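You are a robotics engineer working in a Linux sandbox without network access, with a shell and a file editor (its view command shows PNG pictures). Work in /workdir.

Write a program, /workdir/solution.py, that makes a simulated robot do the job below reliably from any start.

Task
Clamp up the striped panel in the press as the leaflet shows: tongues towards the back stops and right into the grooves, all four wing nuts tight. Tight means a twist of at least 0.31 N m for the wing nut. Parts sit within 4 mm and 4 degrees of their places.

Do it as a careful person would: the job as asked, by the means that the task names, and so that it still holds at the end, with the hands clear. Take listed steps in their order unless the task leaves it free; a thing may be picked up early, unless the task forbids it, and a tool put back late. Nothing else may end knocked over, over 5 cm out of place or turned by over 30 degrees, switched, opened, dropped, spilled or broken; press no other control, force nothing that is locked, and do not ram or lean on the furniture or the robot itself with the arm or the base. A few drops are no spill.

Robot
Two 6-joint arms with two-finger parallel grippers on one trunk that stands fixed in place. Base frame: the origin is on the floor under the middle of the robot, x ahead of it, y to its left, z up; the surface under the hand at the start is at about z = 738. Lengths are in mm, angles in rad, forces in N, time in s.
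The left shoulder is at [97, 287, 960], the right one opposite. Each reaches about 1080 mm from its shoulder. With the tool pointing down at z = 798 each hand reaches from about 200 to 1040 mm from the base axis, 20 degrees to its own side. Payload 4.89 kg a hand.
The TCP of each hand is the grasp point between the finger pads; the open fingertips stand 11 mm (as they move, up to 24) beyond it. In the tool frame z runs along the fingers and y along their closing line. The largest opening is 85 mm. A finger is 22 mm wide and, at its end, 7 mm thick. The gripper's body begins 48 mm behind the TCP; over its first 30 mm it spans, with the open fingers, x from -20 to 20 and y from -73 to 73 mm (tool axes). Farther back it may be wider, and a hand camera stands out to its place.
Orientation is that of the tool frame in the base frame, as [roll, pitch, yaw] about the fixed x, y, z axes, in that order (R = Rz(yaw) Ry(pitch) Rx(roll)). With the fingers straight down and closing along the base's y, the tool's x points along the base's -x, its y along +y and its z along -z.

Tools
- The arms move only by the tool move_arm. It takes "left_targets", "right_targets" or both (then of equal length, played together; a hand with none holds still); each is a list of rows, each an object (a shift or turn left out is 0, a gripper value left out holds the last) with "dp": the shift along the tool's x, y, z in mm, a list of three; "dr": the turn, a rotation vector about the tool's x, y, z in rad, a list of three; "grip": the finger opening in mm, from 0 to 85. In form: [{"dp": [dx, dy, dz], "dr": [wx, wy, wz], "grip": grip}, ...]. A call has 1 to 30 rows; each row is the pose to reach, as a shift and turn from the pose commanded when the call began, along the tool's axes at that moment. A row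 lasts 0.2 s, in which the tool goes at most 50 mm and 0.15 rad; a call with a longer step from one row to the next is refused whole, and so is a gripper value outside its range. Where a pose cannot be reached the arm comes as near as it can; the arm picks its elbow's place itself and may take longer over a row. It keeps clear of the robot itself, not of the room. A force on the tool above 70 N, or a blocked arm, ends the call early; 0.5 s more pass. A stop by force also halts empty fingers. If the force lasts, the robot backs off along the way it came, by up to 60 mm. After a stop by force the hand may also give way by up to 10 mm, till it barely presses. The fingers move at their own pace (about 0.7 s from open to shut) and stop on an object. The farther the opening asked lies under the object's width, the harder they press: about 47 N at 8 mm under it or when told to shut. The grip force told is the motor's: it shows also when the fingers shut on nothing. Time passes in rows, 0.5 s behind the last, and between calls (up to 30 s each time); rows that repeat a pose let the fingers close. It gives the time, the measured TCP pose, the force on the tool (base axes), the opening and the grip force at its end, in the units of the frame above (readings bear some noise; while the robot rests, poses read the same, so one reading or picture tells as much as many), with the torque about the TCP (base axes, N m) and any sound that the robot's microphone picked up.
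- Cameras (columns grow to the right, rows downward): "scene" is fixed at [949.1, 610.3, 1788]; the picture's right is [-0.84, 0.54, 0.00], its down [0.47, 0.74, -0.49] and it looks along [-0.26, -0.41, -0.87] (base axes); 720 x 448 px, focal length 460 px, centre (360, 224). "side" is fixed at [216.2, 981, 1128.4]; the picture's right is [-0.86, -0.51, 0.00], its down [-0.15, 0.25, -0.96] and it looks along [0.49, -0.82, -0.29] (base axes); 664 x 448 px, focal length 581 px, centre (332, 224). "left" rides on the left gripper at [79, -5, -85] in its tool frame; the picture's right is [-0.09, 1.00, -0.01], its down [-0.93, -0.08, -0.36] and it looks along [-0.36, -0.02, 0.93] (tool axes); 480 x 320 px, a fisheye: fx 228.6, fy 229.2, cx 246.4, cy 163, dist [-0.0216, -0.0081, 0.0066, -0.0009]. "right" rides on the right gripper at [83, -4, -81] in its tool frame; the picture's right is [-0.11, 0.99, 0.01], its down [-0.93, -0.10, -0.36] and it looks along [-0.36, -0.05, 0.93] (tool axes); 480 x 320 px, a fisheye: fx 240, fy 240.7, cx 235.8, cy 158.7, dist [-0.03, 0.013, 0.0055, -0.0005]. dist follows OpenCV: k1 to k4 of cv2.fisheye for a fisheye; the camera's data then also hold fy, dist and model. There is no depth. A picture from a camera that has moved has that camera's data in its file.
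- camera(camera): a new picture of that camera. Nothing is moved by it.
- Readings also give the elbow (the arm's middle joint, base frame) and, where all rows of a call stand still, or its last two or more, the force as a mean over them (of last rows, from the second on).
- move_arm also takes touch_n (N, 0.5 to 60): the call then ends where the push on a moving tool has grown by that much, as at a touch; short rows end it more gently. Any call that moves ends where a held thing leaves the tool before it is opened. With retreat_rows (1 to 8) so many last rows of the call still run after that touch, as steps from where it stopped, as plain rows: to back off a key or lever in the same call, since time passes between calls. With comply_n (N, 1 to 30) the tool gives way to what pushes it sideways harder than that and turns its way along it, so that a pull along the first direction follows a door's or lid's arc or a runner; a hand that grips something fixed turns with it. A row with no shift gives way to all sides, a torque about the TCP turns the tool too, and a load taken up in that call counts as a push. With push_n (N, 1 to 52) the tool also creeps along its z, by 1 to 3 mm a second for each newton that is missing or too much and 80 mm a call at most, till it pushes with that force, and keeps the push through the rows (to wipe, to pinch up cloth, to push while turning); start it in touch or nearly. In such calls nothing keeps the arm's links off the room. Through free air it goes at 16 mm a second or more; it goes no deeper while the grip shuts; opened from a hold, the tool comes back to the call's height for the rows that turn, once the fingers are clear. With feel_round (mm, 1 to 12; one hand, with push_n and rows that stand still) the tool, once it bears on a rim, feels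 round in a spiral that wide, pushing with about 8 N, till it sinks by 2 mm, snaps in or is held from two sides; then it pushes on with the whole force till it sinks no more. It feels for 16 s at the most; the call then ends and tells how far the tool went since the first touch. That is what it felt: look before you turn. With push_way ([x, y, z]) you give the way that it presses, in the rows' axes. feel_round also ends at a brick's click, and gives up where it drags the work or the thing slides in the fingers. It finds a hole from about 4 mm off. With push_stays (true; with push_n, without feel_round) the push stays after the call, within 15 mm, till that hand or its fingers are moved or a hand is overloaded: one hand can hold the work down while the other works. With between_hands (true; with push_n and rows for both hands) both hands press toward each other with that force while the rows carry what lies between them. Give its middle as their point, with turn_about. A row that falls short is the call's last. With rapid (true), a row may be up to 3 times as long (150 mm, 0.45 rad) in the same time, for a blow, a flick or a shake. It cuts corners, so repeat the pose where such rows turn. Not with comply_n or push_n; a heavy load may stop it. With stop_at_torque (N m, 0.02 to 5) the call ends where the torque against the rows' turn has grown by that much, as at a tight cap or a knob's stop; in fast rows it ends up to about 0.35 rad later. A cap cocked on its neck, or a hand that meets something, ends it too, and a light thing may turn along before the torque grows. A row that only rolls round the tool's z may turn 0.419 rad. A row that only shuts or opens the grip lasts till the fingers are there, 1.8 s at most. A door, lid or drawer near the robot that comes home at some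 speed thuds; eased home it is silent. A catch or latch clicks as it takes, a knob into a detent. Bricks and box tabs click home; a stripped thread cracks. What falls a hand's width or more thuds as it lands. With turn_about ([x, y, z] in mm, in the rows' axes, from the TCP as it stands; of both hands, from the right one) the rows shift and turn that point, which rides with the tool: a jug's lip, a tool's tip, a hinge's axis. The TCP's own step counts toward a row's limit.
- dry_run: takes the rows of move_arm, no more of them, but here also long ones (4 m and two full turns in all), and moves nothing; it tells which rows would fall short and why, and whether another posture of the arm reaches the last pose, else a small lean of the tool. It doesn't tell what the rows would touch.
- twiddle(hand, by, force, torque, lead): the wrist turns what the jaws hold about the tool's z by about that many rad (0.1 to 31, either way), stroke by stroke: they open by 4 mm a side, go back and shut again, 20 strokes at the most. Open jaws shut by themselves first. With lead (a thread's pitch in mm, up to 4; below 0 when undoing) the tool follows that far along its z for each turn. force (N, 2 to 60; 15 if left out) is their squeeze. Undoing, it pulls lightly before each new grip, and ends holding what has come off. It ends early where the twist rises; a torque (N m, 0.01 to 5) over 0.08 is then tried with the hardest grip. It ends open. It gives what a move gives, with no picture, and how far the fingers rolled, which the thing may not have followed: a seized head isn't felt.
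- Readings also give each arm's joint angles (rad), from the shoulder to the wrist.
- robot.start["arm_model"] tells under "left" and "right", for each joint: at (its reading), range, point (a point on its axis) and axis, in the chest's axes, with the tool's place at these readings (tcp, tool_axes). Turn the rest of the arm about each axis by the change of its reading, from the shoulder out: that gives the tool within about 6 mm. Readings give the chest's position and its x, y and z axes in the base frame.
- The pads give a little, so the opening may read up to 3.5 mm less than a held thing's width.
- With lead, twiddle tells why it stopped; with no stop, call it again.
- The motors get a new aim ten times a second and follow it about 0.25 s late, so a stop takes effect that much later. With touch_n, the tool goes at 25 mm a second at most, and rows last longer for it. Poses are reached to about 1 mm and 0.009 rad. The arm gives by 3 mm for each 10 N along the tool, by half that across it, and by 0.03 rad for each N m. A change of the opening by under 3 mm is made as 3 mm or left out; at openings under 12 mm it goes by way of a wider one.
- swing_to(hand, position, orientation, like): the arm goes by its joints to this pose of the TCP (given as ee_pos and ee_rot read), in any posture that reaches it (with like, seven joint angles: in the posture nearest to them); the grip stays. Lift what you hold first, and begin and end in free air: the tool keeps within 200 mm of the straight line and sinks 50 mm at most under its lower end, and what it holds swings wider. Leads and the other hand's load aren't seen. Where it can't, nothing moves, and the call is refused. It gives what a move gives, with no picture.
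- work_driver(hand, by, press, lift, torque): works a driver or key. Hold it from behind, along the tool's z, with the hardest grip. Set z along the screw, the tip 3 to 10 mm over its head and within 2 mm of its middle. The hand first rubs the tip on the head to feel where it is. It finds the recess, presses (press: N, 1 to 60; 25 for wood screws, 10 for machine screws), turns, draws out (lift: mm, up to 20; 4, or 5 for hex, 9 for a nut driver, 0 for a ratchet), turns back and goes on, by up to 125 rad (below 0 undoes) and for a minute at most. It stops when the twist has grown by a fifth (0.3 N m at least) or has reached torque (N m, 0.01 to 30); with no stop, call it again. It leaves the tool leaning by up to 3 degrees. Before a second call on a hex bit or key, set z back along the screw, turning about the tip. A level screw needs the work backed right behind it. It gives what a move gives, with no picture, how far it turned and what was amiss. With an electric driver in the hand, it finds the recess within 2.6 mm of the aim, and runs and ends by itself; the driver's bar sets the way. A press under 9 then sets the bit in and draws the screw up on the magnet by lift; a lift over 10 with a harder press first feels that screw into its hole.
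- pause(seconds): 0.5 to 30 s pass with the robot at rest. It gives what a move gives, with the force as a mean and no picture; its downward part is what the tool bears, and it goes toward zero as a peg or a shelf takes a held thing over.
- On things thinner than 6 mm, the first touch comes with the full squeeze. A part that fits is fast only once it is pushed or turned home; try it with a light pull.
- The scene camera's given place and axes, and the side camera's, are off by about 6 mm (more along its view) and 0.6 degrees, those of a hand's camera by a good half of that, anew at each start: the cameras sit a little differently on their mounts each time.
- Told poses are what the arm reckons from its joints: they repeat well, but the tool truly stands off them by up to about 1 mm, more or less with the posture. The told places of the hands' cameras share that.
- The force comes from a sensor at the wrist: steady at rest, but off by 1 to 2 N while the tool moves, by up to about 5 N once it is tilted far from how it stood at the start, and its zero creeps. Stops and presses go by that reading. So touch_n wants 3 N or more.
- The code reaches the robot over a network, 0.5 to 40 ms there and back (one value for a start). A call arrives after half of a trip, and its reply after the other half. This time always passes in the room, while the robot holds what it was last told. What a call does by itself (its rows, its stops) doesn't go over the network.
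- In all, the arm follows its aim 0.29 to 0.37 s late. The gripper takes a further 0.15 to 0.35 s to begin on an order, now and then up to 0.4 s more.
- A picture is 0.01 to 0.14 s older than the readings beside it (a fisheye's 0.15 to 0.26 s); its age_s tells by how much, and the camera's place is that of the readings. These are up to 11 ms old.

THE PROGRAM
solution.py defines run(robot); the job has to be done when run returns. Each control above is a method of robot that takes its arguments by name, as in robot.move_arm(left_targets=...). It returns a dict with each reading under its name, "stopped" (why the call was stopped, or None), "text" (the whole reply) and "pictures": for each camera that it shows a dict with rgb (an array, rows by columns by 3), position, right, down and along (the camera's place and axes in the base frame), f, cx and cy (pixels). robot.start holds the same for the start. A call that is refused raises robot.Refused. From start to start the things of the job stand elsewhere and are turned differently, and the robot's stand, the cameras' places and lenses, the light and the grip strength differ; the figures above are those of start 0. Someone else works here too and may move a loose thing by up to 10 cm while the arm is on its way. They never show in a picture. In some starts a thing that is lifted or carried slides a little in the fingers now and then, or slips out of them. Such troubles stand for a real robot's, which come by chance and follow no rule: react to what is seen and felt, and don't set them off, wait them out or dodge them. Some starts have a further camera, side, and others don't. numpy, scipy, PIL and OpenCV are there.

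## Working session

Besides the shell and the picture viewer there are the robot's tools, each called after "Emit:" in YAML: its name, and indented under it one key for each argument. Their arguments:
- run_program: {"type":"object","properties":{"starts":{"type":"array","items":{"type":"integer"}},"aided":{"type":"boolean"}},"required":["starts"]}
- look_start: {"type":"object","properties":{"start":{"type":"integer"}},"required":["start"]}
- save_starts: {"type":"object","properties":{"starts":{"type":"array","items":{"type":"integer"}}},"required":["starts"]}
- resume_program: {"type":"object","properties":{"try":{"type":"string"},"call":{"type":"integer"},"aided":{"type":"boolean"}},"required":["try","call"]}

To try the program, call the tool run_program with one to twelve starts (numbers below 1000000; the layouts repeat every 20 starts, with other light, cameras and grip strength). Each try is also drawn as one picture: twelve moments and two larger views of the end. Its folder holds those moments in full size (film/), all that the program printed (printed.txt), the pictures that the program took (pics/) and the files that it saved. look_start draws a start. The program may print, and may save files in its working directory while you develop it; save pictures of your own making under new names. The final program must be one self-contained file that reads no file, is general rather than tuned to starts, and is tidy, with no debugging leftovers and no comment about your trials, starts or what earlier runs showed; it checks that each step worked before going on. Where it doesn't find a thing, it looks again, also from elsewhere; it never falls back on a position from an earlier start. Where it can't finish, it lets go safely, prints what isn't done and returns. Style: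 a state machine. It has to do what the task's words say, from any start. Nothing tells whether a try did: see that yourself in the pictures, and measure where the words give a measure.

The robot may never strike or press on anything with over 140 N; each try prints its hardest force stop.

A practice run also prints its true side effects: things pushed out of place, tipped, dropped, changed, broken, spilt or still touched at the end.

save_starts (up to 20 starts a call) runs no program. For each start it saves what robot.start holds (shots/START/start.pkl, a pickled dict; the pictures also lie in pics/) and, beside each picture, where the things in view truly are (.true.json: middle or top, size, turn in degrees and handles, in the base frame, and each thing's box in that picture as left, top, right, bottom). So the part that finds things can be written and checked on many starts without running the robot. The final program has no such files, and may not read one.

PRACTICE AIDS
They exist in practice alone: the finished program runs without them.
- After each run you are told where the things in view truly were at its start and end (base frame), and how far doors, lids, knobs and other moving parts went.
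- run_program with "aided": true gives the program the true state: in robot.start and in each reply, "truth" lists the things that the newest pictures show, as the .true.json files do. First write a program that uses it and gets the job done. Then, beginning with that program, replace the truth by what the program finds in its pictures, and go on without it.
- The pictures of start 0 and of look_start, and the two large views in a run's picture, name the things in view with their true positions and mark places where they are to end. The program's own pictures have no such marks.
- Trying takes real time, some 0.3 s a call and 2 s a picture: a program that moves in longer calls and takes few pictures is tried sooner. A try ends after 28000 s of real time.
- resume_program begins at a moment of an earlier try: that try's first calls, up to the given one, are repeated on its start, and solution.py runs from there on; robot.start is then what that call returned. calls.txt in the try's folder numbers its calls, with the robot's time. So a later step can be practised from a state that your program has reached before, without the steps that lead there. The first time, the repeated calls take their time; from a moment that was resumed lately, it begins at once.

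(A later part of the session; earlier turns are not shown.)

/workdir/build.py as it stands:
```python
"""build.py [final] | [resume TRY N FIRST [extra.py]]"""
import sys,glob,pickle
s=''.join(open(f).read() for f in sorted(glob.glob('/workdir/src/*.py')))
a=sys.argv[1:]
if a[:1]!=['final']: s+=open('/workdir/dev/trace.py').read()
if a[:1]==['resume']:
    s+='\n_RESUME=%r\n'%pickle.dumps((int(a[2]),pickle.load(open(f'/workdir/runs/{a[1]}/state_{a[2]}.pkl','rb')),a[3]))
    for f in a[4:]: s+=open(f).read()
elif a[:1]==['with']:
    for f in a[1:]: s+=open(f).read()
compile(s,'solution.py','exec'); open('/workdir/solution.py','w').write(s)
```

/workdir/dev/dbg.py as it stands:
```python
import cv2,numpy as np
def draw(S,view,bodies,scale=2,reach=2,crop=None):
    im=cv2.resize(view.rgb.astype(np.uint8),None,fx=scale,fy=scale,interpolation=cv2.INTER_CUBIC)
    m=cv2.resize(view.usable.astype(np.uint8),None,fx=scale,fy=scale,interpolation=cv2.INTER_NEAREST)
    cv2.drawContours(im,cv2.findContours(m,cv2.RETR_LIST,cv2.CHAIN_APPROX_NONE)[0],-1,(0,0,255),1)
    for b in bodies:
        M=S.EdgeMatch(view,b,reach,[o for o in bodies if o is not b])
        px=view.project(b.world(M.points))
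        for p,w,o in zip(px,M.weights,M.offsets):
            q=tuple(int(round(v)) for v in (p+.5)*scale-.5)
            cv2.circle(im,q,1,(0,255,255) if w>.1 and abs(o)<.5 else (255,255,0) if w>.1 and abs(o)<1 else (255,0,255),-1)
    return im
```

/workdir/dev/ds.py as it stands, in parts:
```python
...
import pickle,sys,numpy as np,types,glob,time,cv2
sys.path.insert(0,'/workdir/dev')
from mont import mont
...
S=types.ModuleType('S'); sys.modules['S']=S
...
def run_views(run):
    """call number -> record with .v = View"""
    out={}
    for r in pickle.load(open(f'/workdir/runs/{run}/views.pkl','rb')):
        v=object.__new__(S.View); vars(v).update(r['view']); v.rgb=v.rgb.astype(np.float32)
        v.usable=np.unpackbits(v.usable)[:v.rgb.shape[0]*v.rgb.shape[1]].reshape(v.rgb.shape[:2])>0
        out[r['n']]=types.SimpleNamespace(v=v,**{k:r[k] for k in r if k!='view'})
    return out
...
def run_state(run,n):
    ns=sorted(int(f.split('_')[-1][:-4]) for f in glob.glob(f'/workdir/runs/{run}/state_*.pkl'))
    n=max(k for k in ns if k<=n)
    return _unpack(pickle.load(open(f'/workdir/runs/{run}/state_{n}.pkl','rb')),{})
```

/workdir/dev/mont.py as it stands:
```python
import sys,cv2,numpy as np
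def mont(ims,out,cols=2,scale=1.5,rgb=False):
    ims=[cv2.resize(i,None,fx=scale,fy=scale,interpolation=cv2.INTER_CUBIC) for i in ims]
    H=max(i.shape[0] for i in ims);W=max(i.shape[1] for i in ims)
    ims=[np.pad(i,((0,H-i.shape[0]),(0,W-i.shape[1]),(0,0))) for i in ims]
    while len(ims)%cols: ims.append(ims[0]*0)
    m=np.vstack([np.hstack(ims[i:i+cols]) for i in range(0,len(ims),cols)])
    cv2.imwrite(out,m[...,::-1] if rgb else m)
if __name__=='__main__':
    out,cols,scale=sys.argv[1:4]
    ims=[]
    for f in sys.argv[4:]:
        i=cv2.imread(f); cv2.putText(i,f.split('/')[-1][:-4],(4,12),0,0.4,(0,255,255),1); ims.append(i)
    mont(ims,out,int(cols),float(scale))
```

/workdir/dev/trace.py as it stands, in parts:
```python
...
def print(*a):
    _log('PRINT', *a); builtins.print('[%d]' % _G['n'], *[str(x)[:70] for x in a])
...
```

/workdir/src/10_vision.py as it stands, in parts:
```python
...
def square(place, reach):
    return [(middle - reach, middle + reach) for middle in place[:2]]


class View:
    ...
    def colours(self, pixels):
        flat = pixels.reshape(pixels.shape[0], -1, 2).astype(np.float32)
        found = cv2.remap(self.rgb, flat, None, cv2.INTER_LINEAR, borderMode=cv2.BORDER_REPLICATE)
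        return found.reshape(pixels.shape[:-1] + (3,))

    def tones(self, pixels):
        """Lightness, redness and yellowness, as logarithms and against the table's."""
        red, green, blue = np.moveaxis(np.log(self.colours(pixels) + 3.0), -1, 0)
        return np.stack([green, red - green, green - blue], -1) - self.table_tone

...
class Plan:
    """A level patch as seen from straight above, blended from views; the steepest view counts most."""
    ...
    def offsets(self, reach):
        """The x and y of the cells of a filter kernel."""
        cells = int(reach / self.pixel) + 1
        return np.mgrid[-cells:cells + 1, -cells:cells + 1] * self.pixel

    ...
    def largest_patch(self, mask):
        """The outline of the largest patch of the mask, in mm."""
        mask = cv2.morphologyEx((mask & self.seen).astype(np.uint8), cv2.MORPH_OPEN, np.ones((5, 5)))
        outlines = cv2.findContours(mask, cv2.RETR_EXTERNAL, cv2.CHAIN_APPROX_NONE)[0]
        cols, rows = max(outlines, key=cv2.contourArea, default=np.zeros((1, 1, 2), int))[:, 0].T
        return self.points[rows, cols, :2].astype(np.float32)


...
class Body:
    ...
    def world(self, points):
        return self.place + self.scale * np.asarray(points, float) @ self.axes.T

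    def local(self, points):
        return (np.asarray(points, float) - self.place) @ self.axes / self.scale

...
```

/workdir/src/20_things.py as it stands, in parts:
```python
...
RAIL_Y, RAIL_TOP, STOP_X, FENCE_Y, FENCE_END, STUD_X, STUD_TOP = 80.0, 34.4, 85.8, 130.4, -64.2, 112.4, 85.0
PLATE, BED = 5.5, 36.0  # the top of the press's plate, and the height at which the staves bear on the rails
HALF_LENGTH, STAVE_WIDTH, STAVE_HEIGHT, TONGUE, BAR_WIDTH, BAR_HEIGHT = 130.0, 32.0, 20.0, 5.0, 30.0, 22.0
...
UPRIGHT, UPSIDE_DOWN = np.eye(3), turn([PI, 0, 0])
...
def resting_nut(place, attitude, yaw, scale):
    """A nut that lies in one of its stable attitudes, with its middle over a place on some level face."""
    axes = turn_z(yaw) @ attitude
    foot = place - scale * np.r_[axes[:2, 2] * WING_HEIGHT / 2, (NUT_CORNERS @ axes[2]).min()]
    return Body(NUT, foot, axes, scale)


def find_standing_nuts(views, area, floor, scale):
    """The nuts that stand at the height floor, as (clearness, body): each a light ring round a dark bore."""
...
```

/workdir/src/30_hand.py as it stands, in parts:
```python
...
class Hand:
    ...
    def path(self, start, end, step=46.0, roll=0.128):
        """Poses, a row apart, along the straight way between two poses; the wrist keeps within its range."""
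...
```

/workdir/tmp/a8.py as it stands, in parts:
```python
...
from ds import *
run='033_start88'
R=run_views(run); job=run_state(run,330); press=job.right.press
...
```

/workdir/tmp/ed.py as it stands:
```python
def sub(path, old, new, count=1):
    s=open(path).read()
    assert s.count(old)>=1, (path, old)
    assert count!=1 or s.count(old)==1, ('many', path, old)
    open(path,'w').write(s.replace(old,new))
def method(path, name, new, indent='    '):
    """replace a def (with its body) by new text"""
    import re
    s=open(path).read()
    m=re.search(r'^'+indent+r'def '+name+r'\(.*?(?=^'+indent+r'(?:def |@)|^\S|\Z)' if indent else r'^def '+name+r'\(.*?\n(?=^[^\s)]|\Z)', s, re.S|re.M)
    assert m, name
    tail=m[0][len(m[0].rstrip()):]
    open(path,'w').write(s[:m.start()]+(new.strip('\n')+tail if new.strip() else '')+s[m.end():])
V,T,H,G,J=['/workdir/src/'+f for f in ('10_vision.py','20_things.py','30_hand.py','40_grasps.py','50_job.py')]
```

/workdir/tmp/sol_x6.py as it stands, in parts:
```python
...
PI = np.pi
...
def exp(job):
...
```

View /workdir/tmp/a1.png

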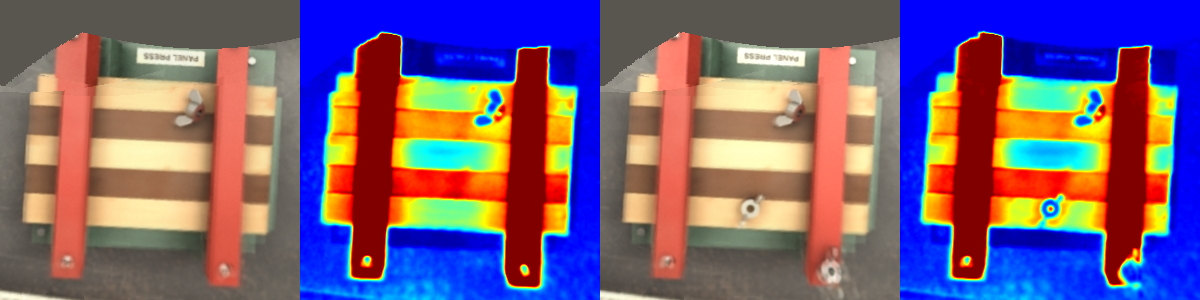

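```bash
cd /workdir/tmp; cat > a9.py <<'E'
import sys,re; sys.path.insert(0,'/workdir/dev')
from ds import *
run='033_start88'
R=run_views(run); job=run_state(run,330); press=job.right.press
ims=[]
for n in (428,902):
    V=[R[k].v for k in sorted(R) if k<=n][-4:]
    t0=time.time()
    plan=S.Plan(V,S.square(press.place,150),press.world([0,0,66])[2],1.0)
    lines=abs(np.tensordot(press.axes[:2,:2].T,plan.offsets(45),1))<0.5
    odd=np.min([np.linalg.norm((plan.tones-S.ndimage.median_filter(plan.tones,footprint=l[...,None]))*[1,2,2],axis=2) for l in lines],axis=0)
    print(time.time()-t0)
    t=plan.tones+V[0].table_tone
    ims.append(np.clip(np.exp(np.stack([t[...,0]-t[...,2],t[...,0],t[...,0]+t[...,1]],-1)),0,255).astype(np.uint8))
    ims.append(cv2.applyColorMap(np.clip(odd*400,0,255).astype(np.uint8),cv2.COLORMAP_JET))
    ims.append(np.repeat((odd>.25)[...,None],3,2).astype(np.uint8)*255)
mont(ims,'/workdir/tmp/a1.png',3,1)
E
python3 a9.py
```

```text
0.7699074745178223
0.750643253326416
```

View /workdir/tmp/a1.png

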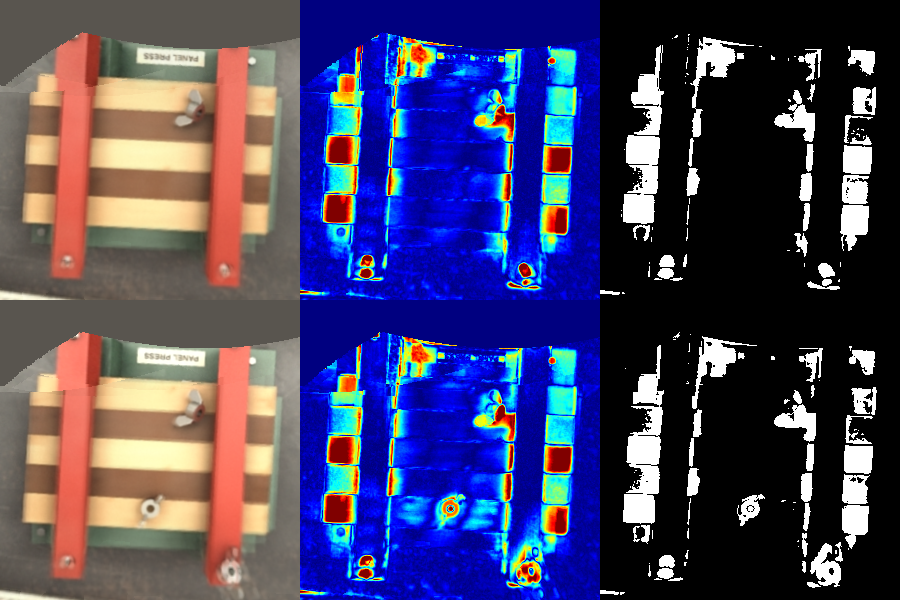

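```bash
cd /workdir/tmp; cat > a9.py <<'E'
import sys,re; sys.path.insert(0,'/workdir/dev')
from ds import *
run='033_start88'
R=run_views(run); job=run_state(run,330); press=job.right.press
ims=[]
for n in (428,902):
    V=[R[k].v for k in sorted(R) if k<=n][-4:]
    plan=S.Plan(V,S.square(press.place,150),press.world([0,0,66])[2],1.0)
    t=plan.tones+V[0].table_tone
    red=np.exp(t[...,0]+t[...,1])-3
    loc=press.local(plan.points)*press.scale
    for c in ((-42,37),(60,2),(5,-5)): print(n,c,np.percentile(red[np.linalg.norm(loc[...,:2]-c,axis=2)<10],[2,10,25,50,75,90]))
    w=S.ndimage.gaussian_filter(plan.tones[...,1:].sum(-1),1.)
    panel=(abs(press.local(plan.points)[..., :2] - [S.STOP_X - 2.5 * 32, 0]) < [72, 124]).all(-1)
    ims.append(np.clip(np.exp(np.stack([t[...,0]-t[...,2],t[...,0],t[...,0]+t[...,1]],-1)),0,255).astype(np.uint8))
    for k in (.45,.6,.75):
        m=panel&(w<k*np.median(w[panel]))&(red<235)
        ims.append(np.repeat(m[...,None],3,2).astype(np.uint8)*255)
    for lv in (56,78):
        print([(round(c,2),press.local(b.place),round(np.degrees(b.yaw))) for c,b in S.find_standing_nuts(V,S.square(press.place,150),press.world([0,0,lv])[2],press.scale)][:8])
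mont(ims,'/workdir/tmp/a1.png',4,1)
E
python3 a9.py
```

```text
428 (-42, 37) [ 87.55 115.86 134.88 160.52 183.34 204.66]
428 (60, 2) [250.99 251.49 251.98 252.49 252.78 253.  ]
428 (5, -5) [250.63 250.94 251.26 251.58 251.84 252.11]
[(np.float32(0.26), array([-39.7 ,  32.99,  56.  ]), 174), (np.float32(0.25), array([-98.14,  28.38,  56.  ]), 87)]
[(np.float32(0.2), array([-92.63,  -0.01,  78.  ]), 60), (np.float32(0.2), array([-91.86,  32.65,  78.  ]), 81), (np.float32(0.2), array([ 151.1, -111.5,   78. ]), 12)]
902 (-42, 37) [ 91.46 128.59 146.6  175.74 202.23 221.46]
902 (60, 2) [103.62 133.76 190.27 213.88 225.82 231.  ]
902 (5, -5) [251.68 252.14 252.38 252.71 253.04 253.33]
[(np.float32(1.07), array([59.82,  3.37, 56.  ]), 144), (np.float32(0.55), array([120.15,  90.27,  56.  ]), 27), (np.float32(0.27), array([-39.7 ,  32.99,  56.  ]), 165), (np.float32(0.23), array([-98.14,  28.38,  56.  ]), 87), (np.float32(0.21), array([-98.12,   4.9 ,  56.  ]), 93), (np.float32(0.18), array([ 163.56, -147.33,   56.  ]), 39)]
[(np.float32(1.34), array([107.44,  84.34,  78.  ]), 9), (np.float32(0.35), array([53.1 ,  6.91, 78.  ]), 69), (np.float32(0.24), array([-92.63,  -0.01,  78.  ]), 60), (np.float32(0.2), array([-92.38,  41.76,  78.  ]), 108)]
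```

View /workdir/tmp/a1.png

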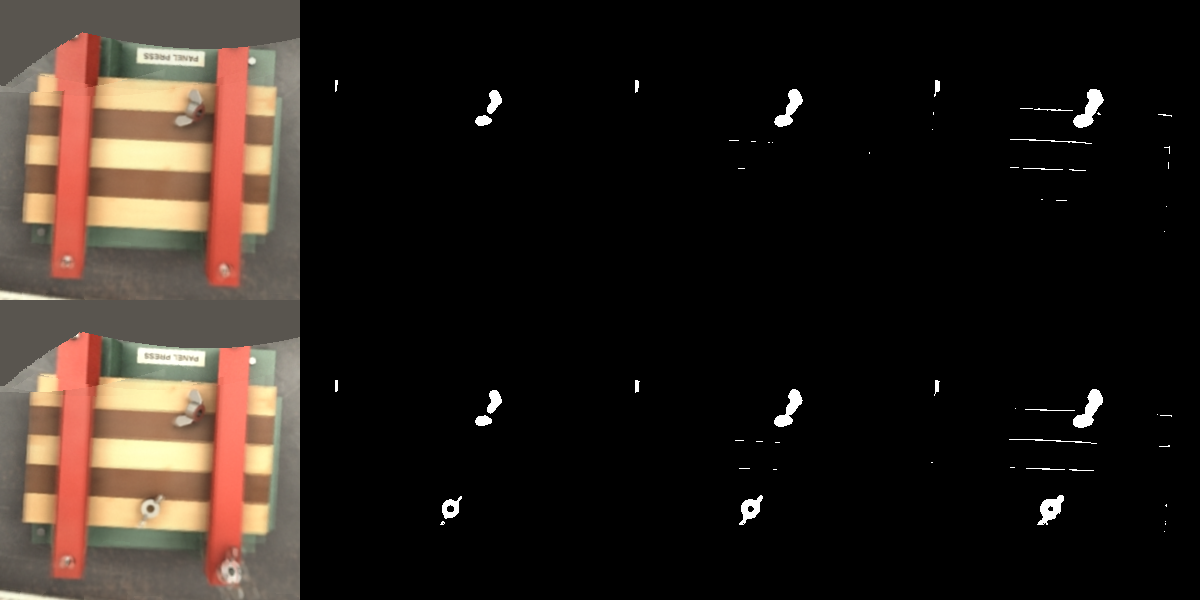

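```bash
cd /workdir/tmp; cat > e.py <<'E'
from ed import *
method(T,'find_fallen_nut','''
def find_fallen_nut(views, press):
    """A nut on the panel or a bar, as if it stood upright, or None; it shows as a grey patch among the warm colours."""
    top = BED + STAVE_HEIGHT
    plan = Plan(views, square(press.place, 180), press.world([0, 0, top + 10])[2], 1.0)
    warmth = ndimage.gaussian_filter(plan.tones[..., 1:].sum(-1), 1.0)
    glaring = (plan.tones + views[0].table_tone)[..., :2].sum(-1) > np.log(238)
    panel = (abs(press.local(plan.points)[..., :2] - [STOP_X - 2.5 * STAVE_WIDTH, 0]) < [72, 124]).all(-1)
    grey = panel & ~glaring & (warmth < 0.6 * np.median(warmth[panel]))
    centre, sides, angle = cv2.minAreaRect(plan.largest_patch(ndimage.binary_closing(grey, iterations=3)))
    if not 15 < max(sides) < 60:
        return None
    on_bar = abs(abs(press.local([*centre, 0])[1]) - RAIL_Y) < BAR_WIDTH / 2
    floor = press.world([0, 0, top + on_bar * BAR_HEIGHT])[2]
    lying = resting_nut(np.r_[centre, floor], UPRIGHT, np.radians(angle) + PI / 2 * np.argmax(sides), press.scale)
    standing = find_standing_nuts(views, square(centre, 25), floor, press.scale)
    return next((nut for clearness, nut in standing if clearness > 0.6), lying)
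''','')
E
python3 e.py; cat > a9.py <<'E'
import sys,re; sys.path.insert(0,'/workdir/dev')
from ds import *
run='033_start88'
R=run_views(run); job=run_state(run,330); press=job.right.press
ns=[int(l.split()[0]) for l in open(f'/workdir/runs/{run}/trace.txt') if 'search_panel' in l]
for n in ns:
    V=[R[k].v for k in sorted(R) if k<=n][-4:]
    b=S.find_fallen_nut(V,press)
    print(n, b and (press.local(b.place)*press.scale, np.degrees(b.yaw)))
E
python3 a9.py; grep -h TRUTH /workdir/runs/033_start88/trace.txt | cut -c1-200; cd ..; python3 build.py
```

```text
332 (array([ 12.67, -23.51,  53.74]), np.float64(171.86989593505862))
428 (array([-43.59,  36.62,  53.74]), np.float64(152.59242248535156))
474 (array([-43.5 ,  36.76,  53.74]), np.float64(152.59242248535156))
532 (array([-43.02,  36.79,  53.74]), np.float64(152.5255584716797))
580 (array([-43.18,  36.44,  53.74]), np.float64(152.5255584716797))
610 (array([-43.38,  36.52,  53.74]), np.float64(152.59242248535156))
654 (array([-43.31,  36.67,  53.74]), np.float64(152.59242248535156))
686 (array([-43.18,  36.84,  53.74]), np.float64(151.69923400878906))
723 (array([-43.11,  36.59,  53.74]), np.float64(152.59242248535156))
753 (array([-43.11,  36.59,  53.74]), np.float64(152.59242248535156))
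815 (array([-43.11,  36.6 ,  53.74]), np.float64(152.52556610107422))
845 (array([-43.11,  36.59,  53.74]), np.float64(152.59242248535156))
902 (array([-43.07,  36.98,  53.74]), np.float64(150.9453887939453))
932 (array([-43.38,  36.52,  53.74]), np.float64(152.59242248535156))
962 (array([-43.31,  36.67,  53.74]), np.float64(152.59242248535156))
993 (array([-43.18,  36.44,  53.74]), np.float64(152.59242248535156))
1022 (array([-43.31,  36.67,  53.74]), np.float64(152.59242248535156))
1054 (array([-43.22,  36.42,  53.74]), np.float64(153.43494415283203))
1082 (array([-43.18,  36.44,  53.74]), np.float64(152.59242248535156))
1113 (array([-43.11,  36.59,  53.74]), np.float64(152.59242248535156))
1151 (array([-43.38,  36.52,  53.74]), np.float64(152.59242248535156))
1183 (array([-43.27,  36.24,  53.74]), np.float64(152.59242248535156))
1211 (array([-43.18,  36.44,  53.74]), np.float64(152.59242248535156))
1241 (array([-43.18,  36.44,  53.74]), np.float64(152.59242248535156))
1269 (array([-43.11,  36.59,  53.74]), np.float64(152.59242248535156))
1299 (array([-43.38,  36.52,  53.74]), np.float64(152.59242248535156))
1327 None
1360 (array([-43.01,  37.21,  53.74]), np.float64(151.69923400878906))
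1397 (array([-43.11,  36.6 ,  53.74]), np.float64(152.52556610107422))
1427 (array([-43.18,  36.44,  53.74]), np.float64(152.59242248535156))
1463 (array([-43.22,  36.42,  53.74]), np.float64(153.43494415283203))
1495 (array([-43.49,  36.77,  53.74]), np.float64(152.52556610107422))
1523 (array([-43.5 ,  36.76,  53.74]), np.float64(152.59242248535156))
1553 (array([-43.11,  36.59,  53.74]), np.float64(152.59242248535156))
1581 (array([-43.31,  36.67,  53.74]), np.float64(152.59242248535156))
1611 (array([-43.11,  36.59,  53.74]), np.float64(152.59242248535156))
1639 (array([-43.18,  36.44,  53.74]), np.float64(152.59242248535156))
1673 (array([-43.39,  36.9 ,  53.74]), np.float64(151.821403503418))
1702 (array([-43.31,  36.67,  53.74]), np.float64(152.59242248535156))
1732 (array([-43.18,  36.44,  53.74]), np.float64(152.5255584716797))
1760 (array([-43.31,  36.67,  53.74]), np.float64(152.59242248535156))
1790 (array([-43.11,  36.59,  53.74]), np.float64(152.59242248535156))
1818 (array([-43.4 ,  36.46,  53.74]), np.float64(152.59242248535156))
1848 (array([-43.11,  36.59,  53.74]), np.float64(152.59242248535156))
1876 (array([-43.11,  36.59,  53.74]), np.float64(152.59242248535156))
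 332  633.1 survey TRUTH [ 14. -28.  61.] y170 t123; [  49. -271.   10.] y-169 t0; [-211. -386.   10.] y169 t0; [ -79. -414.   10.] y-39 t0
 428  813.4 survey TRUTH [-42.  37.  61.] y153 t123; [  49. -271.   10.] y-169 t0; [-211. -386.   10.] y169 t0; [ -79. -414.   10.] y-39 t0
 474  899.0 survey TRUTH [-42.  37.  61.] y153 t123; [  49. -271.   10.] y-169 t0; [-211. -386.   10.] y169 t0; [ -79. -414.   10.] y-39 t0
 532 1010.6 survey TRUTH [-42.  37.  61.] y154 t123; [  49. -271.   10.] y-169 t0; [-211. -386.   10.] y169 t0; [ -79. -414.   10.] y-39 t0
 610 1159.4 survey TRUTH [-42.  37.  61.] y154 t123; [  49. -271.   10.] y-169 t0; [-211. -386.   10.] y169 t0; [ -79. -414.   10.] y-39 t0
 686 1302.5 survey TRUTH [-42.  37.  61.] y154 t123; [  49. -271.   10.] y-169 t0; [60.  2. 64.] y-35 t0; [ -79. -414.   10.] y-39 t0
 753 1425.4 survey TRUTH [-42.  37.  61.] y154 t123; [  94. -204.   10.] y179 t0; [60.  2. 64.] y-35 t0; [ -79. -414.   10.] y-39 t0
 845 1592.3 survey TRUTH [-42.  37.  61.] y154 t123; [104.  78.  88.] y-1 t35; [60.  2. 64.] y-35 t0; [ -79. -414.   10.] y-39 t0
 932 1745.1 survey TRUTH [-42.  37.  61.] y154 t123; [104.  78.  88.] y-1 t35; [60.  2. 64.] y-35 t0; [-62.  15.  13.] y-40 t123
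 993 1848.8 survey TRUTH [-42.  37.  61.] y154 t123; [104.  78.  88.] y-1 t35; [60.  2. 64.] y-35 t0; [-62.  15.  13.] y-40 t123
1054 1951.3 survey TRUTH [-42.  37.  61.] y154 t123; [104.  78.  88.] y-1 t35; [60.  2. 64.] y-35 t0; [-62.  15.  13.] y-40 t123
1113 2051.2 survey TRUTH [-42.  37.  61.] y154 t123; [104.  78.  88.] y-1 t35; [60.  2. 64.] y-35 t0; [-62.  15.  13.] y-40 t123
1183 2171.1 survey TRUTH [-42.  37.  61.] y154 t123; [104.  78.  88.] y-1 t35; [60.  2. 64.] y-35 t0; [-62.  15.  13.] y-40 t123
1241 2268.9 survey TRUTH [-42.  37.  61.] y154 t123; [104.  78.  88.] y-1 t35; [60.  2. 64.] y-35 t0; [-62.  15.  13.] y-40 t123
1299 2367.7 survey TRUTH [-42.  37.  61.] y154 t123; [104.  78.  88.] y-1 t35; [60.  2. 64.] y-35 t0; [-62.  15.  13.] y-40 t123
1360 2472.3 survey TRUTH [-42.  37.  61.] y154 t123; [104.  78.  88.] y-1 t35; [60.  2. 64.] y-35 t0; [-62.  15.  13.] y-40 t123
1427 2590.0 survey TRUTH [-42.  37.  61.] y154 t123; [104.  78.  88.] y-1 t35; [60.  2. 64.] y-35 t0; [-62.  15.  13.] y-40 t123
1495 2714.5 survey TRUTH [-42.  37.  61.] y154 t123; [104.  78.  88.] y-1 t35; [60.  2. 64.] y-35 t0; [-62.  15.  13.] y-40 t123
1553 2814.1 survey TRUTH [-42.  37.  61.] y154 t123; [104.  78.  88.] y-1 t35; [60.  2. 64.] y-35 t0; [-62.  15.  13.] y-40 t123
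1611 2913.9 survey TRUTH [-42.  37.  61.] y154 t123; [104.  78.  88.] y-1 t35; [60.  2. 64.] y-35 t0; [-62.  15.  13.] y-40 t123
1673 3019.3 survey TRUTH [-42.  37.  61.] y154 t123; [104.  78.  88.] y-1 t35; [60.  2. 64.] y-35 t0; [-62.  15.  13.] y-40 t123
1732 3121.4 survey TRUTH [-42.  37.  61.] y154 t123; [104.  78.  88.] y-1 t35; [60.  2. 64.] y-35 t0; [-62.  15.  13.] y-40 t123
1790 3220.8 survey TRUTH [-42.  37.  61.] y154 t123; [104.  78.  88.] y-1 t35; [60.  2. 64.] y-35 t0; [-62.  15.  13.] y-40 t123
1848 3319.8 survey TRUTH [-42.  37.  61.] y154 t123; [104.  78.  88.] y-1 t35; [60.  2. 64.] y-35 t0; [-62.  15.  13.] y-40 t123
1876 3366.0 survey TRUTH [-42.  37.  61.] y154 t123; [104.  78.  88.] y-1 t35; [60.  2. 64.] y-35 t0; [-62.  15.  13.] y-40 t123
```

Emit:
run_program:
  starts: [100,101,102,103,104,105,106,107,108,109]

```text
start 100: the program ran to its end; ended at 1519 s after 816 calls; force stops 0; side effects: none; picture: runs/034_start100/film.png
truly, at the start (base frame, mm): grooved pine stave middle [692.0, 204.0, 748.0], turned 175.0 degrees; walnut stave middle [534.0, -286.0, 748.0], turned -4.0 degrees; middle pine stave middle [783.0, 538.0, 748.0], turned -24.0 degrees; walnut stave middle [732.0, 463.0, 748.0], turned 164.0 degrees; tongued pine stave middle [634.0, 355.0, 748.0], turned -11.0 degrees; red clamp bar middle [644.0, -177.0, 749.0], turned -7.0 degrees; red clamp bar middle [670.0, 272.0, 749.0], turned 179.0 degrees; wing nut middle [728.0, -245.0, 749.0], turned 10.0 degrees; wing nut middle [859.0, -242.0, 749.0], turned -13.0 degrees; wing nut middle [567.0, -435.0, 749.0], turned 44.0 degrees; wing nut middle [793.0, -541.0, 749.0], turned 90.0 degrees
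truly, at the end (base frame, mm): grooved pine stave middle [762.0, 4.0, 785.0], turned -89.0 degrees; walnut stave middle [732.0, 4.0, 785.0], turned -89.0 degrees; middle pine stave middle [699.0, 3.0, 785.0], turned -89.0 degrees; walnut stave middle [666.0, 3.0, 785.0], turned -89.0 degrees; tongued pine stave middle [634.0, 3.0, 785.0], turned -89.0 degrees; red clamp bar middle [692.0, -78.0, 806.0], turned -179.0 degrees; red clamp bar middle [690.0, 85.0, 806.0], turned -179.0 degrees; wing nut middle [806.0, 87.0, 829.0], turned -167.0 degrees; wing nut middle [808.0, -77.0, 829.0], turned 149.0 degrees; wing nut middle [575.0, 84.0, 829.0], turned -128.0 degrees; wing nut middle [577.0, -80.0, 829.0], turned 157.0 degrees
[816] The panel is clamped up.

start 101: the program ran to its end; ended at 2330 s after 1194 calls; force stops 0; side effects: none; picture: runs/034_start101/film.png
truly, at the start (base frame, mm): grooved pine stave middle [848.0, 297.0, 755.0], turned 165.0 degrees; walnut stave middle [757.0, -154.0, 755.0], turned -3.0 degrees; middle pine stave middle [779.0, 409.0, 755.0], turned -25.0 degrees; walnut stave middle [631.0, -296.0, 755.0], turned 177.0 degrees; tongued pine stave middle [850.0, 150.0, 755.0], turned -19.0 degrees; red clamp bar middle [806.0, 237.0, 756.0], turned -4.0 degrees; red clamp bar middle [826.0, 518.0, 756.0], turned -11.0 degrees; wing nut middle [655.0, -374.0, 756.0], turned 142.0 degrees; wing nut middle [862.0, -358.0, 756.0], turned 40.0 degrees; wing nut middle [561.0, -388.0, 756.0], turned 103.0 degrees; wing nut middle [700.0, -450.0, 756.0], turned 137.0 degrees
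truly, at the end (base frame, mm): grooved pine stave middle [856.0, -23.0, 790.0], turned -101.0 degrees; walnut stave middle [828.0, -18.0, 790.0], turned -101.0 degrees; middle pine stave middle [797.0, -12.0, 790.0], turned -101.0 degrees; walnut stave middle [766.0, -6.0, 790.0], turned -101.0 degrees; tongued pine stave middle [736.0, 0.0, 790.0], turned -101.0 degrees; red clamp bar middle [804.0, 66.0, 810.0], turned -10.0 degrees; red clamp bar middle [774.0, -87.0, 810.0], turned -11.0 degrees; wing nut middle [912.0, 46.0, 832.0], turned -169.0 degrees; wing nut middle [884.0, -107.0, 832.0], turned 158.0 degrees; wing nut middle [696.0, 86.0, 832.0], turned 55.0 degrees; wing nut middle [667.0, -67.0, 832.0], turned 164.0 degrees
[328] Trouble: the nut slipped out of the fingers.
[520] Trouble: the nut slipped out of the fingers.
[564] Trouble: the nut is not where it was seen.
[609] Trouble: the nut has another width than it seemed to have.
[689] Trouble: the nut slipped out of the fingers.
[1194] The panel is clamped up.

start 102: the program ran to its end; ended at 1193 s after 578 calls; force stops 0; side effects: none; picture: runs/034_start102/film.png
truly, at the start (base frame, mm): grooved pine stave middle [812.0, -209.0, 752.0], turned 9.0 degrees; walnut stave middle [711.0, 487.0, 752.0], turned 164.0 degrees; middle pine stave middle [733.0, 344.0, 752.0], turned -2.0 degrees; walnut stave middle [776.0, 596.0, 752.0], turned 5.0 degrees; tongued pine stave middle [773.0, -90.0, 752.0], turned 179.0 degrees; red clamp bar middle [746.0, 289.0, 753.0], turned -2.0 degrees; red clamp bar middle [635.0, 405.0, 753.0], turned 1.0 degrees; wing nut middle [679.0, -300.0, 754.0], turned -66.0 degrees; wing nut middle [757.0, -268.0, 754.0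], turned -23.0 degrees; wing nut middle [627.0, -234.0, 754.0], turned -18.0 degrees; wing nut middle [796.0, -358.0, 754.0], turned -176.0 degrees
truly, at the end (base frame, mm): grooved pine stave middle [793.0, 71.0, 791.0], turned -92.0 degrees; walnut stave middle [761.0, 73.0, 791.0], turned -92.0 degrees; middle pine stave middle [733.0, 344.0, 752.0], turned -2.0 degrees; walnut stave middle [687.0, 75.0, 791.0], turned -92.0 degrees; tongued pine stave middle [727.0, 74.0, 791.0], turned -92.0 degrees; red clamp bar middle [746.0, 289.0, 753.0], turned -2.0 degrees; red clamp bar middle [635.0, 405.0, 753.0], turned 1.0 degrees; wing nut middle [679.0, -300.0, 754.0], turned -66.0 degrees; wing nut middle [757.0, -268.0, 754.0], turned -23.0 degrees; wing nut middle [627.0, -234.0, 754.0], turned -18.0 degrees; wing nut middle [796.0, -358.0, 754.0], turned -176.0 degrees
[212] Trouble: the staves do not go home.
[257] Trouble: the staves do not go home.
[302] Trouble: the staves do not go home.
[347] Trouble: the staves do not go home.
[391] Trouble: the staves do not go home.
[438] Trouble: the staves do not go home.
[484] Trouble: the staves do not go home.
[532] Trouble: the staves do not go home.
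[577] Trouble: the staves do not go home.
[578] Not done: only 3 of 5 staves are home, only 0 of 2 bars are laid, only

start 103: the program ran to its end; ended at 1927 s after 972 calls; force stops 0; side effects: none; picture: runs/034_start103/film.png
truly, at the start (base frame, mm): grooved pine stave middle [619.0, 132.0, 746.0], turned -7.0 degrees; walnut stave middle [594.0, -355.0, 746.0], turned 0.0 degrees; middle pine stave middle [743.0, 246.0, 746.0], turned 172.0 degrees; walnut stave middle [684.0, 180.0, 746.0], turned -10.0 degrees; tongued pine stave middle [600.0, -277.0, 746.0], turned 4.0 degrees; red clamp bar middle [645.0, 517.0, 747.0], turned 4.0 degrees; red clamp bar middle [691.0, 346.0, 747.0], turned 171.0 degrees; wing nut middle [655.0, -482.0, 747.0], turned -98.0 degrees; wing nut middle [820.0, -318.0, 747.0], turned 91.0 degrees; wing nut middle [478.0, -497.0, 747.0], turned -48.0 degrees; wing nut middle [778.0, -442.0, 747.0], turned -43.0 degrees
truly, at the end (base frame, mm): grooved pine stave middle [749.0, -99.0, 784.0], turned -95.0 degrees; walnut stave middle [718.0, -96.0, 784.0], turned -95.0 degrees; middle pine stave middle [684.0, -93.0, 784.0], turned -95.0 degrees; walnut stave middle [650.0, -90.0, 784.0], turned -95.0 degrees; tongued pine stave middle [616.0, -88.0, 784.0], turned -95.0 degrees; red clamp bar middle [668.0, -178.0, 806.0], turned -5.0 degrees; red clamp bar middle [682.0, -9.0, 806.0], turned 176.0 degrees; wing nut middle [789.0, -187.0, 830.0], turned 146.0 degrees; wing nut middle [563.0, 1.0, 830.0], turned 47.0 degrees; wing nut middle [802.0, -18.0, 830.0], turned 147.0 degrees; wing nut middle [549.0, -168.0, 830.0], turned 5.0 degrees
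[499] Trouble: the nut is not where it was seen.
[972] The panel is clamped up.

start 104: the program ran to its end; ended at 1820 s after 957 calls; force stops 0; side effects: none; picture: runs/034_start104/film.png
truly, at the start (base frame, mm): grooved pine stave middle [690.0, 349.0, 753.0], turned -159.0 degrees; walnut stave middle [709.0, 442.0, 753.0], turned 33.0 degrees; middle pine stave middle [678.0, 192.0, 753.0], turned 12.0 degrees; walnut stave middle [510.0, 460.0, 753.0], turned -167.0 degrees; tongued pine stave middle [714.0, 276.0, 753.0], turned -168.0 degrees; red clamp bar middle [831.0, -128.0, 754.0], turned 10.0 degrees; red clamp bar middle [861.0, -229.0, 754.0], turned 4.0 degrees; wing nut middle [656.0, -219.0, 754.0], turned -172.0 degrees; wing nut middle [1049.0, -227.0, 754.0], turned 168.0 degrees; wing nut middle [720.0, -463.0, 754.0], turned 1.0 degrees; wing nut middle [974.0, -287.0, 754.0], turned 78.0 degrees
truly, at the end (base frame, mm): grooved pine stave middle [851.0, 33.0, 787.0], turned -76.0 degrees; walnut stave middle [823.0, 27.0, 787.0], turned -76.0 degrees; middle pine stave middle [793.0, 19.0, 787.0], turned -76.0 degrees; walnut stave middle [764.0, 13.0, 787.0], turned -76.0 degrees; tongued pine stave middle [734.0, 5.0, 787.0], turned -76.0 degrees; red clamp bar middle [768.0, 92.0, 807.0], turned 14.0 degrees; red clamp bar middle [804.0, -57.0, 807.0], turned 14.0 degrees; wing nut middle [873.0, 119.0, 829.0], turned -70.0 degrees; wing nut middle [700.0, -83.0, 828.0], turned -146.0 degrees; wing nut middle [662.0, 67.0, 828.0], turned -168.0 degrees; wing nut middle [910.0, -30.0, 829.0], turned -43.0 degrees
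[385] Trouble: the nut is not where it was seen.
[957] The panel is clamped up.

start 105: the program ran to its end; ended at 1467 s after 778 calls; force stops 0; side effects: none; picture: runs/034_start105/film.png
truly, at the start (base frame, mm): grooved pine stave middle [821.0, 457.0, 746.0], turned -30.0 degrees; walnut stave middle [589.0, -157.0, 746.0], turned 158.0 degrees; middle pine stave middle [848.0, 218.0, 746.0], turned -2.0 degrees; walnut stave middle [854.0, 351.0, 746.0], turned -13.0 degrees; tongued pine stave middle [773.0, 285.0, 746.0], turned -3.0 degrees; red clamp bar middle [873.0, 132.0, 747.0], turned -16.0 degrees; red clamp bar middle [815.0, -331.0, 747.0], turned -91.0 degrees; wing nut middle [496.0, -319.0, 747.0], turned -143.0 degrees; wing nut middle [654.0, -286.0, 747.0], turned 25.0 degrees; wing nut middle [528.0, -353.0, 747.0], turned 160.0 degrees; wing nut middle [639.0, -403.0, 747.0], turned -7.0 degrees
truly, at the end (base frame, mm): grooved pine stave middle [831.0, -57.0, 784.0], turned -103.0 degrees; walnut stave middle [801.0, -49.0, 784.0], turned -103.0 degrees; middle pine stave middle [768.0, -42.0, 784.0], turned -103.0 degrees; walnut stave middle [735.0, -35.0, 783.0], turned -103.0 degrees; tongued pine stave middle [703.0, -27.0, 783.0], turned -103.0 degrees; red clamp bar middle [779.0, 40.0, 805.0], turned -13.0 degrees; red clamp bar middle [742.0, -122.0, 805.0], turned -13.0 degrees; wing nut middle [663.0, 67.0, 828.0], turned -87.0 degrees; wing nut middle [894.0, 15.0, 829.0], turned 40.0 degrees; wing nut middle [857.0, -149.0, 829.0], turned -131.0 degrees; wing nut middle [626.0, -96.0, 829.0], turned -29.0 degrees
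[778] The panel is clamped up.

start 106: the program ran to its end; ended at 1639 s after 900 calls; force stops 0; side effects: none; picture: runs/034_start106/film.png
truly, at the start (base frame, mm): grooved pine stave middle [647.0, 395.0, 749.0], turned 19.0 degrees; walnut stave middle [785.0, 128.0, 749.0], turned 8.0 degrees; middle pine stave middle [752.0, 288.0, 749.0], turned -169.0 degrees; walnut stave middle [689.0, 211.0, 749.0], turned -162.0 degrees; tongued pine stave middle [540.0, 467.0, 749.0], turned -154.0 degrees; red clamp bar middle [834.0, -238.0, 750.0], turned -163.0 degrees; red clamp bar middle [874.0, -290.0, 750.0], turned 20.0 degrees; wing nut middle [767.0, -399.0, 750.0], turned -130.0 degrees; wing nut middle [951.0, -321.0, 750.0], turned -169.0 degrees; wing nut middle [621.0, -538.0, 750.0], turned 124.0 degrees; wing nut middle [1052.0, -429.0, 750.0], turned -115.0 degrees
truly, at the end (base frame, mm): grooved pine stave middle [833.0, -33.0, 783.0], turned -81.0 degrees; walnut stave middle [747.0, -47.0, 783.0], turned -81.0 degrees; middle pine stave middle [776.0, -42.0, 783.0], turned -81.0 degrees; walnut stave middle [806.0, -37.0, 783.0], turned -81.0 degrees; tongued pine stave middle [717.0, -51.0, 783.0], turned -81.0 degrees; red clamp bar middle [781.0, -117.0, 802.0], turned -171.0 degrees; red clamp bar middle [757.0, 31.0, 802.0], turned 9.0 degrees; wing nut middle [862.0, 48.0, 823.0], turned 103.0 degrees; wing nut middle [653.0, 14.0, 823.0], turned 4.0 degrees; wing nut middle [886.0, -100.0, 823.0], turned 133.0 degrees; wing nut middle [677.0, -134.0, 823.0], turned 161.0 degrees
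[533] Trouble: the right arm was stopped: out of reach.
[900] The panel is clamped up.

start 107: the program ran to its end; ended at 2245 s after 1104 calls; force stops 0; side effects: none; picture: runs/034_start107/film.png
truly, at the start (base frame, mm): grooved pine stave middle [673.0, 400.0, 754.0], turned -165.0 degrees; walnut stave middle [643.0, 167.0, 754.0], turned 2.0 degrees; middle pine stave middle [765.0, 236.0, 754.0], turned -179.0 degrees; walnut stave middle [664.0, 505.0, 754.0], turned -165.0 degrees; tongued pine stave middle [670.0, 305.0, 754.0], turned 18.0 degrees; red clamp bar middle [665.0, -187.0, 755.0], turned -10.0 degrees; red clamp bar middle [745.0, -279.0, 755.0], turned -20.0 degrees; wing nut middle [579.0, -396.0, 755.0], turned -129.0 degrees; wing nut middle [897.0, -376.0, 755.0], turned 48.0 degrees; wing nut middle [671.0, -514.0, 755.0], turned -157.0 degrees; wing nut middle [662.0, -379.0, 755.0], turned 60.0 degrees
truly, at the end (base frame, mm): grooved pine stave middle [761.0, -10.0, 792.0], turned -85.0 degrees; walnut stave middle [663.0, -18.0, 792.0], turned -85.0 degrees; middle pine stave middle [697.0, -15.0, 792.0], turned -85.0 degrees; walnut stave middle [730.0, -12.0, 792.0], turned -85.0 degrees; tongued pine stave middle [629.0, -20.0, 792.0], turned -85.0 degrees; red clamp bar middle [682.0, 68.0, 814.0], turned 5.0 degrees; red clamp bar middle [696.0, -99.0, 814.0], turned 5.0 degrees; wing nut middle [800.0, 78.0, 837.0], turned -142.0 degrees; wing nut middle [578.0, -109.0, 837.0], turned 39.0 degrees; wing nut middle [814.0, -90.0, 837.0], turned 29.0 degrees; wing nut middle [564.0, 58.0, 837.0], turned 41.0 degrees
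[325] Trouble: the nut is not where it was seen.
[406] Trouble: the nut is not where it was seen.
[1104] The panel is clamped up.

start 108: the program ran to its end; ended at 1801 s after 912 calls; force stops 0; side effects: none; picture: runs/034_start108/film.png
truly, at the start (base frame, mm): grooved pine stave middle [774.0, 572.0, 756.0], turned -144.0 degrees; walnut stave middle [783.0, 375.0, 756.0], turned 173.0 degrees; middle pine stave middle [768.0, 289.0, 756.0], turned -19.0 degrees; walnut stave middle [699.0, 448.0, 756.0], turned 4.0 degrees; tongued pine stave middle [709.0, -483.0, 756.0], turned 14.0 degrees; red clamp bar middle [455.0, -104.0, 757.0], turned 175.0 degrees; red clamp bar middle [772.0, 223.0, 757.0], turned -14.0 degrees; wing nut middle [625.0, -212.0, 757.0], turned -98.0 degrees; wing nut middle [767.0, -234.0, 757.0], turned -169.0 degrees; wing nut middle [501.0, -336.0, 757.0], turned 169.0 degrees; wing nut middle [632.0, -370.0, 757.0], turned -39.0 degrees
truly, at the end (base frame, mm): grooved pine stave middle [799.0, 34.0, 791.0], turned -93.0 degrees; walnut stave middle [771.0, 36.0, 791.0], turned -93.0 degrees; middle pine stave middle [740.0, 38.0, 791.0], turned -93.0 degrees; walnut stave middle [709.0, 40.0, 791.0], turned -93.0 degrees; tongued pine stave middle [679.0, 41.0, 791.0], turned -93.0 degrees; red clamp bar middle [728.0, -39.0, 811.0], turned 177.0 degrees; red clamp bar middle [736.0, 115.0, 811.0], turned -3.0 degrees; wing nut middle [845.0, 109.0, 832.0], turned -137.0 degrees; wing nut middle [629.0, 120.0, 832.0], turned 157.0 degrees; wing nut middle [837.0, -44.0, 832.0], turned -151.0 degrees; wing nut middle [621.0, -33.0, 832.0], turned -167.0 degrees
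[912] The panel is clamped up.

start 109: the program ran to its end; ended at 1597 s after 848 calls; force stops 0; side effects: none; picture: runs/034_start109/film.png
truly, at the start (base frame, mm): grooved pine stave middle [803.0, 467.0, 742.0], turned 147.0 degrees; walnut stave middle [628.0, 420.0, 742.0], turned -176.0 degrees; middle pine stave middle [582.0, -295.0, 742.0], turned -6.0 degrees; walnut stave middle [674.0, 302.0, 742.0], turned -3.0 degrees; tongued pine stave middle [603.0, 226.0, 742.0], turned 4.0 degrees; red clamp bar middle [531.0, -208.0, 743.0], turned 8.0 degrees; red clamp bar middle [628.0, 141.0, 743.0], turned 177.0 degrees; wing nut middle [669.0, -395.0, 743.0], turned 23.0 degrees; wing nut middle [896.0, -292.0, 743.0], turned 9.0 degrees; wing nut middle [495.0, -475.0, 743.0], turned -38.0 degrees; wing nut middle [522.0, -435.0, 743.0], turned 177.0 degrees; panel leaflet middle [968.0, 20.0, 860.0], turned -96.0 degrees
truly, at the end (base frame, mm): grooved pine stave middle [732.0, -49.0, 778.0], turned -94.0 degrees; walnut stave middle [638.0, -42.0, 778.0], turned -94.0 degrees; middle pine stave middle [670.0, -44.0, 778.0], turned -94.0 degrees; walnut stave middle [702.0, -47.0, 778.0], turned -94.0 degrees; tongued pine stave middle [606.0, -39.0, 778.0], turned -94.0 degrees; red clamp bar middle [657.0, -124.0, 799.0], turned -4.0 degrees; red clamp bar middle [668.0, 37.0, 799.0], turned -4.0 degrees; wing nut middle [555.0, 44.0, 821.0], turned -6.0 degrees; wing nut middle [544.0, -116.0, 821.0], turned -44.0 degrees; wing nut middle [770.0, -132.0, 821.0], turned -38.0 degrees; wing nut middle [781.0, 28.0, 821.0], turned 128.0 degrees
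[848] The panel is clamped up.
```

```bash
cd /workdir; cp -r src bak/src_034; grep -E "groove_sign|tongue_sign|inspect_stave" runs/034_start102/trace.txt; for r in runs/03[014]_*; do echo -n "$r "; grep inspect_stave $r/trace.txt | sed -E "s/.*\('(\w)\w+', (\w)\w+, \S+ ([-0-9.na]{3,5}).*/\1\2 \3/" | tr '\n' ';'; echo; done
```

```text
  53  106.3    tongue_sign (1, 0.1)
  53  106.3    tongue_sign (-1, 0.19)
  53  106.3    groove_sign (1, -0.04)
  53  106.3    groove_sign (-1, 0.63)
  53  106.3 inspect_stave ('pine', False, True, 0.6253492832183838, '[ 103.99 -280.81    0.27] 9.1')
  60  122.0    tongue_sign (1, 0.11)
  60  122.0    tongue_sign (-1, 0.89)
  60  122.0    groove_sign (1, -0.02)
  60  122.0    groove_sign (-1, -0.22)
  60  122.0 inspect_stave ('pine', True, np.True_, -0.02365589141845703, '[  60.05 -159.87    0.27] 179.0')
  67  140.2    tongue_sign (1, 1.05)
  67  140.2    tongue_sign (-1, 0.1)
  67  140.2    groove_sign (1, -0.24)
  67  140.2    groove_sign (-1, -0.15)
  67  140.2 inspect_stave ('pine', True, np.True_, -0.15087223052978516, '[  5.35 267.73   0.  ] -1.5')
  74  156.1    tongue_sign (1, 0.02)
  74  156.1    tongue_sign (-1, 0.64)
  74  156.1    groove_sign (1, 1.0)
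  74  156.1    groove_sign (-1, -0.69)
  74  156.1 inspect_stave ('walnut', True, True, 1.003267526626587, '[-21.11 415.43   0.  ] 164.6')
  80  170.4    tongue_sign (1, 0.66)
  80  170.4    tongue_sign (-1, 0.03)
  80  170.4    groove_sign (1, -0.5)
  80  170.4    groove_sign (-1, 0.71)
  80  170.4 inspect_stave ('walnut', True, True, 0.7055225372314453, '[ 39.59 520.61   0.  ] 5.1')
runs/030_start80 wT 0.413;pF 0.581;pT -0.02;wT 1.136;pT 0.283;
runs/030_start81 wT 0.437;wT 1.290;pT -0.02;pF 0.627;pT 0.456;
runs/030_start82 pF 0.818;pT -0.02;pT 0.079;wT 0.805;wT 0.616;
runs/030_start90 wT 0.322;pT 0.323;pT -0.04;pF 0.560;wT 0.561;
runs/030_start93 wT nan;pT 0.367;wT 0.575;pT -0.10;pF 0.825;
runs/030_start95 wT 0.319;pT 0.838;wT 1.029;pF 0.636;pT -0.07;
runs/030_start97 wT 0.555;pT 0.366;wT 0.320;pF 0.597;pT -0.08;
runs/030_start99 wT 0.587;pF 0.627;wT 0.815;pT -0.02;pT 0.360;
runs/031_start82 pF 0.837;pT -0.01;pT 0.114;wT 0.834;wT 0.626;
runs/031_start83 wT 0.690;pT -0.10;pF 0.440;wT 0.364;pT 0.583;
runs/031_start84 pT 0.363;pT -0.15;pF 0.462;wT 0.490;wT 0.737;
runs/031_start85 wT 0.414;pT 0.309;pT -0.07;wT 0.569;pF 0.332;
runs/031_start86 wT 0.574;wT 0.729;pT 0.713;pF 0.489;pT -0.05;
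runs/031_start87 wT 0.349;pT 0.677;pT -0.07;pF 0.408;wT 0.731;
runs/031_start88 pT -0.11;pT 0.269;wT 0.860;wT 0.522;pF 0.533;
runs/031_start89 pT 0.636;pT -0.05;wT 0.464;wT 0.511;pF 1.055;
runs/034_start100 wT 0.589;pF 0.456;pT -0.04;wT 0.928;pT 0.433;
runs/034_start101 wT 0.423;wT 1.080;pT 0.033;pF 0.564;pT 0.416;
runs/034_start102 pF 0.625;pT -0.02;pT -0.15;wT 1.003;wT 0.705;
runs/034_start103 wT 0.572;pT -0.09;pF 0.350;wT 0.245;pT 0.767;
runs/034_start104 pT 0.377;pT -0.15;pF 0.318;wT 0.333;wT 0.745;
runs/034_start105 wT 0.389;pT 0.359;pT -0.09;wT 0.470;pF 0.432;
runs/034_start106 wT 0.260;wT 0.503;pT 0.442;pF 0.427;pT -0.08;
runs/034_start107 wT 0.749;pT 0.625;pT -0.15;pF 0.410;wT 0.509;
runs/034_start108 pT -0.11;pT 0.231;wT 0.659;wT 0.427;pF 0.572;
runs/034_start109 pT 0.653;pT -0.07;wT 0.491;wT 0.651;pF 0.923;
```

```bash
cd /workdir/tmp; cat a2.py; python3 - <<'E'
import sys; sys.path.insert(0,'/workdir/dev')
from ds import *
R=run_views('034_start102'); print([k for k in R if 53<k<=67])
ks=[k for k in R if 53<k<=67]
mont([R[k].v.rgb[...,::-1].astype(np.uint8) for k in ks],'/workdir/tmp/a1.png',3,1)
E
```

```text
import sys; sys.path.insert(0,'/workdir/dev')
from ds import *
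run=sys.argv[1]
R=run_views(run)
ims=[]
for n in map(int,sys.argv[3:]):
    v=R[n].v; im=v.rgb.astype(np.uint8).copy()
    cv2.putText(im,str(n),(4,14),0,0.5,(255,255,0),1)
    ims.append(im)
mont(ims,'/workdir/tmp/a1.png',int(sys.argv[2]),1.2,True)
[56, 58, 60, 63, 65, 67]
```

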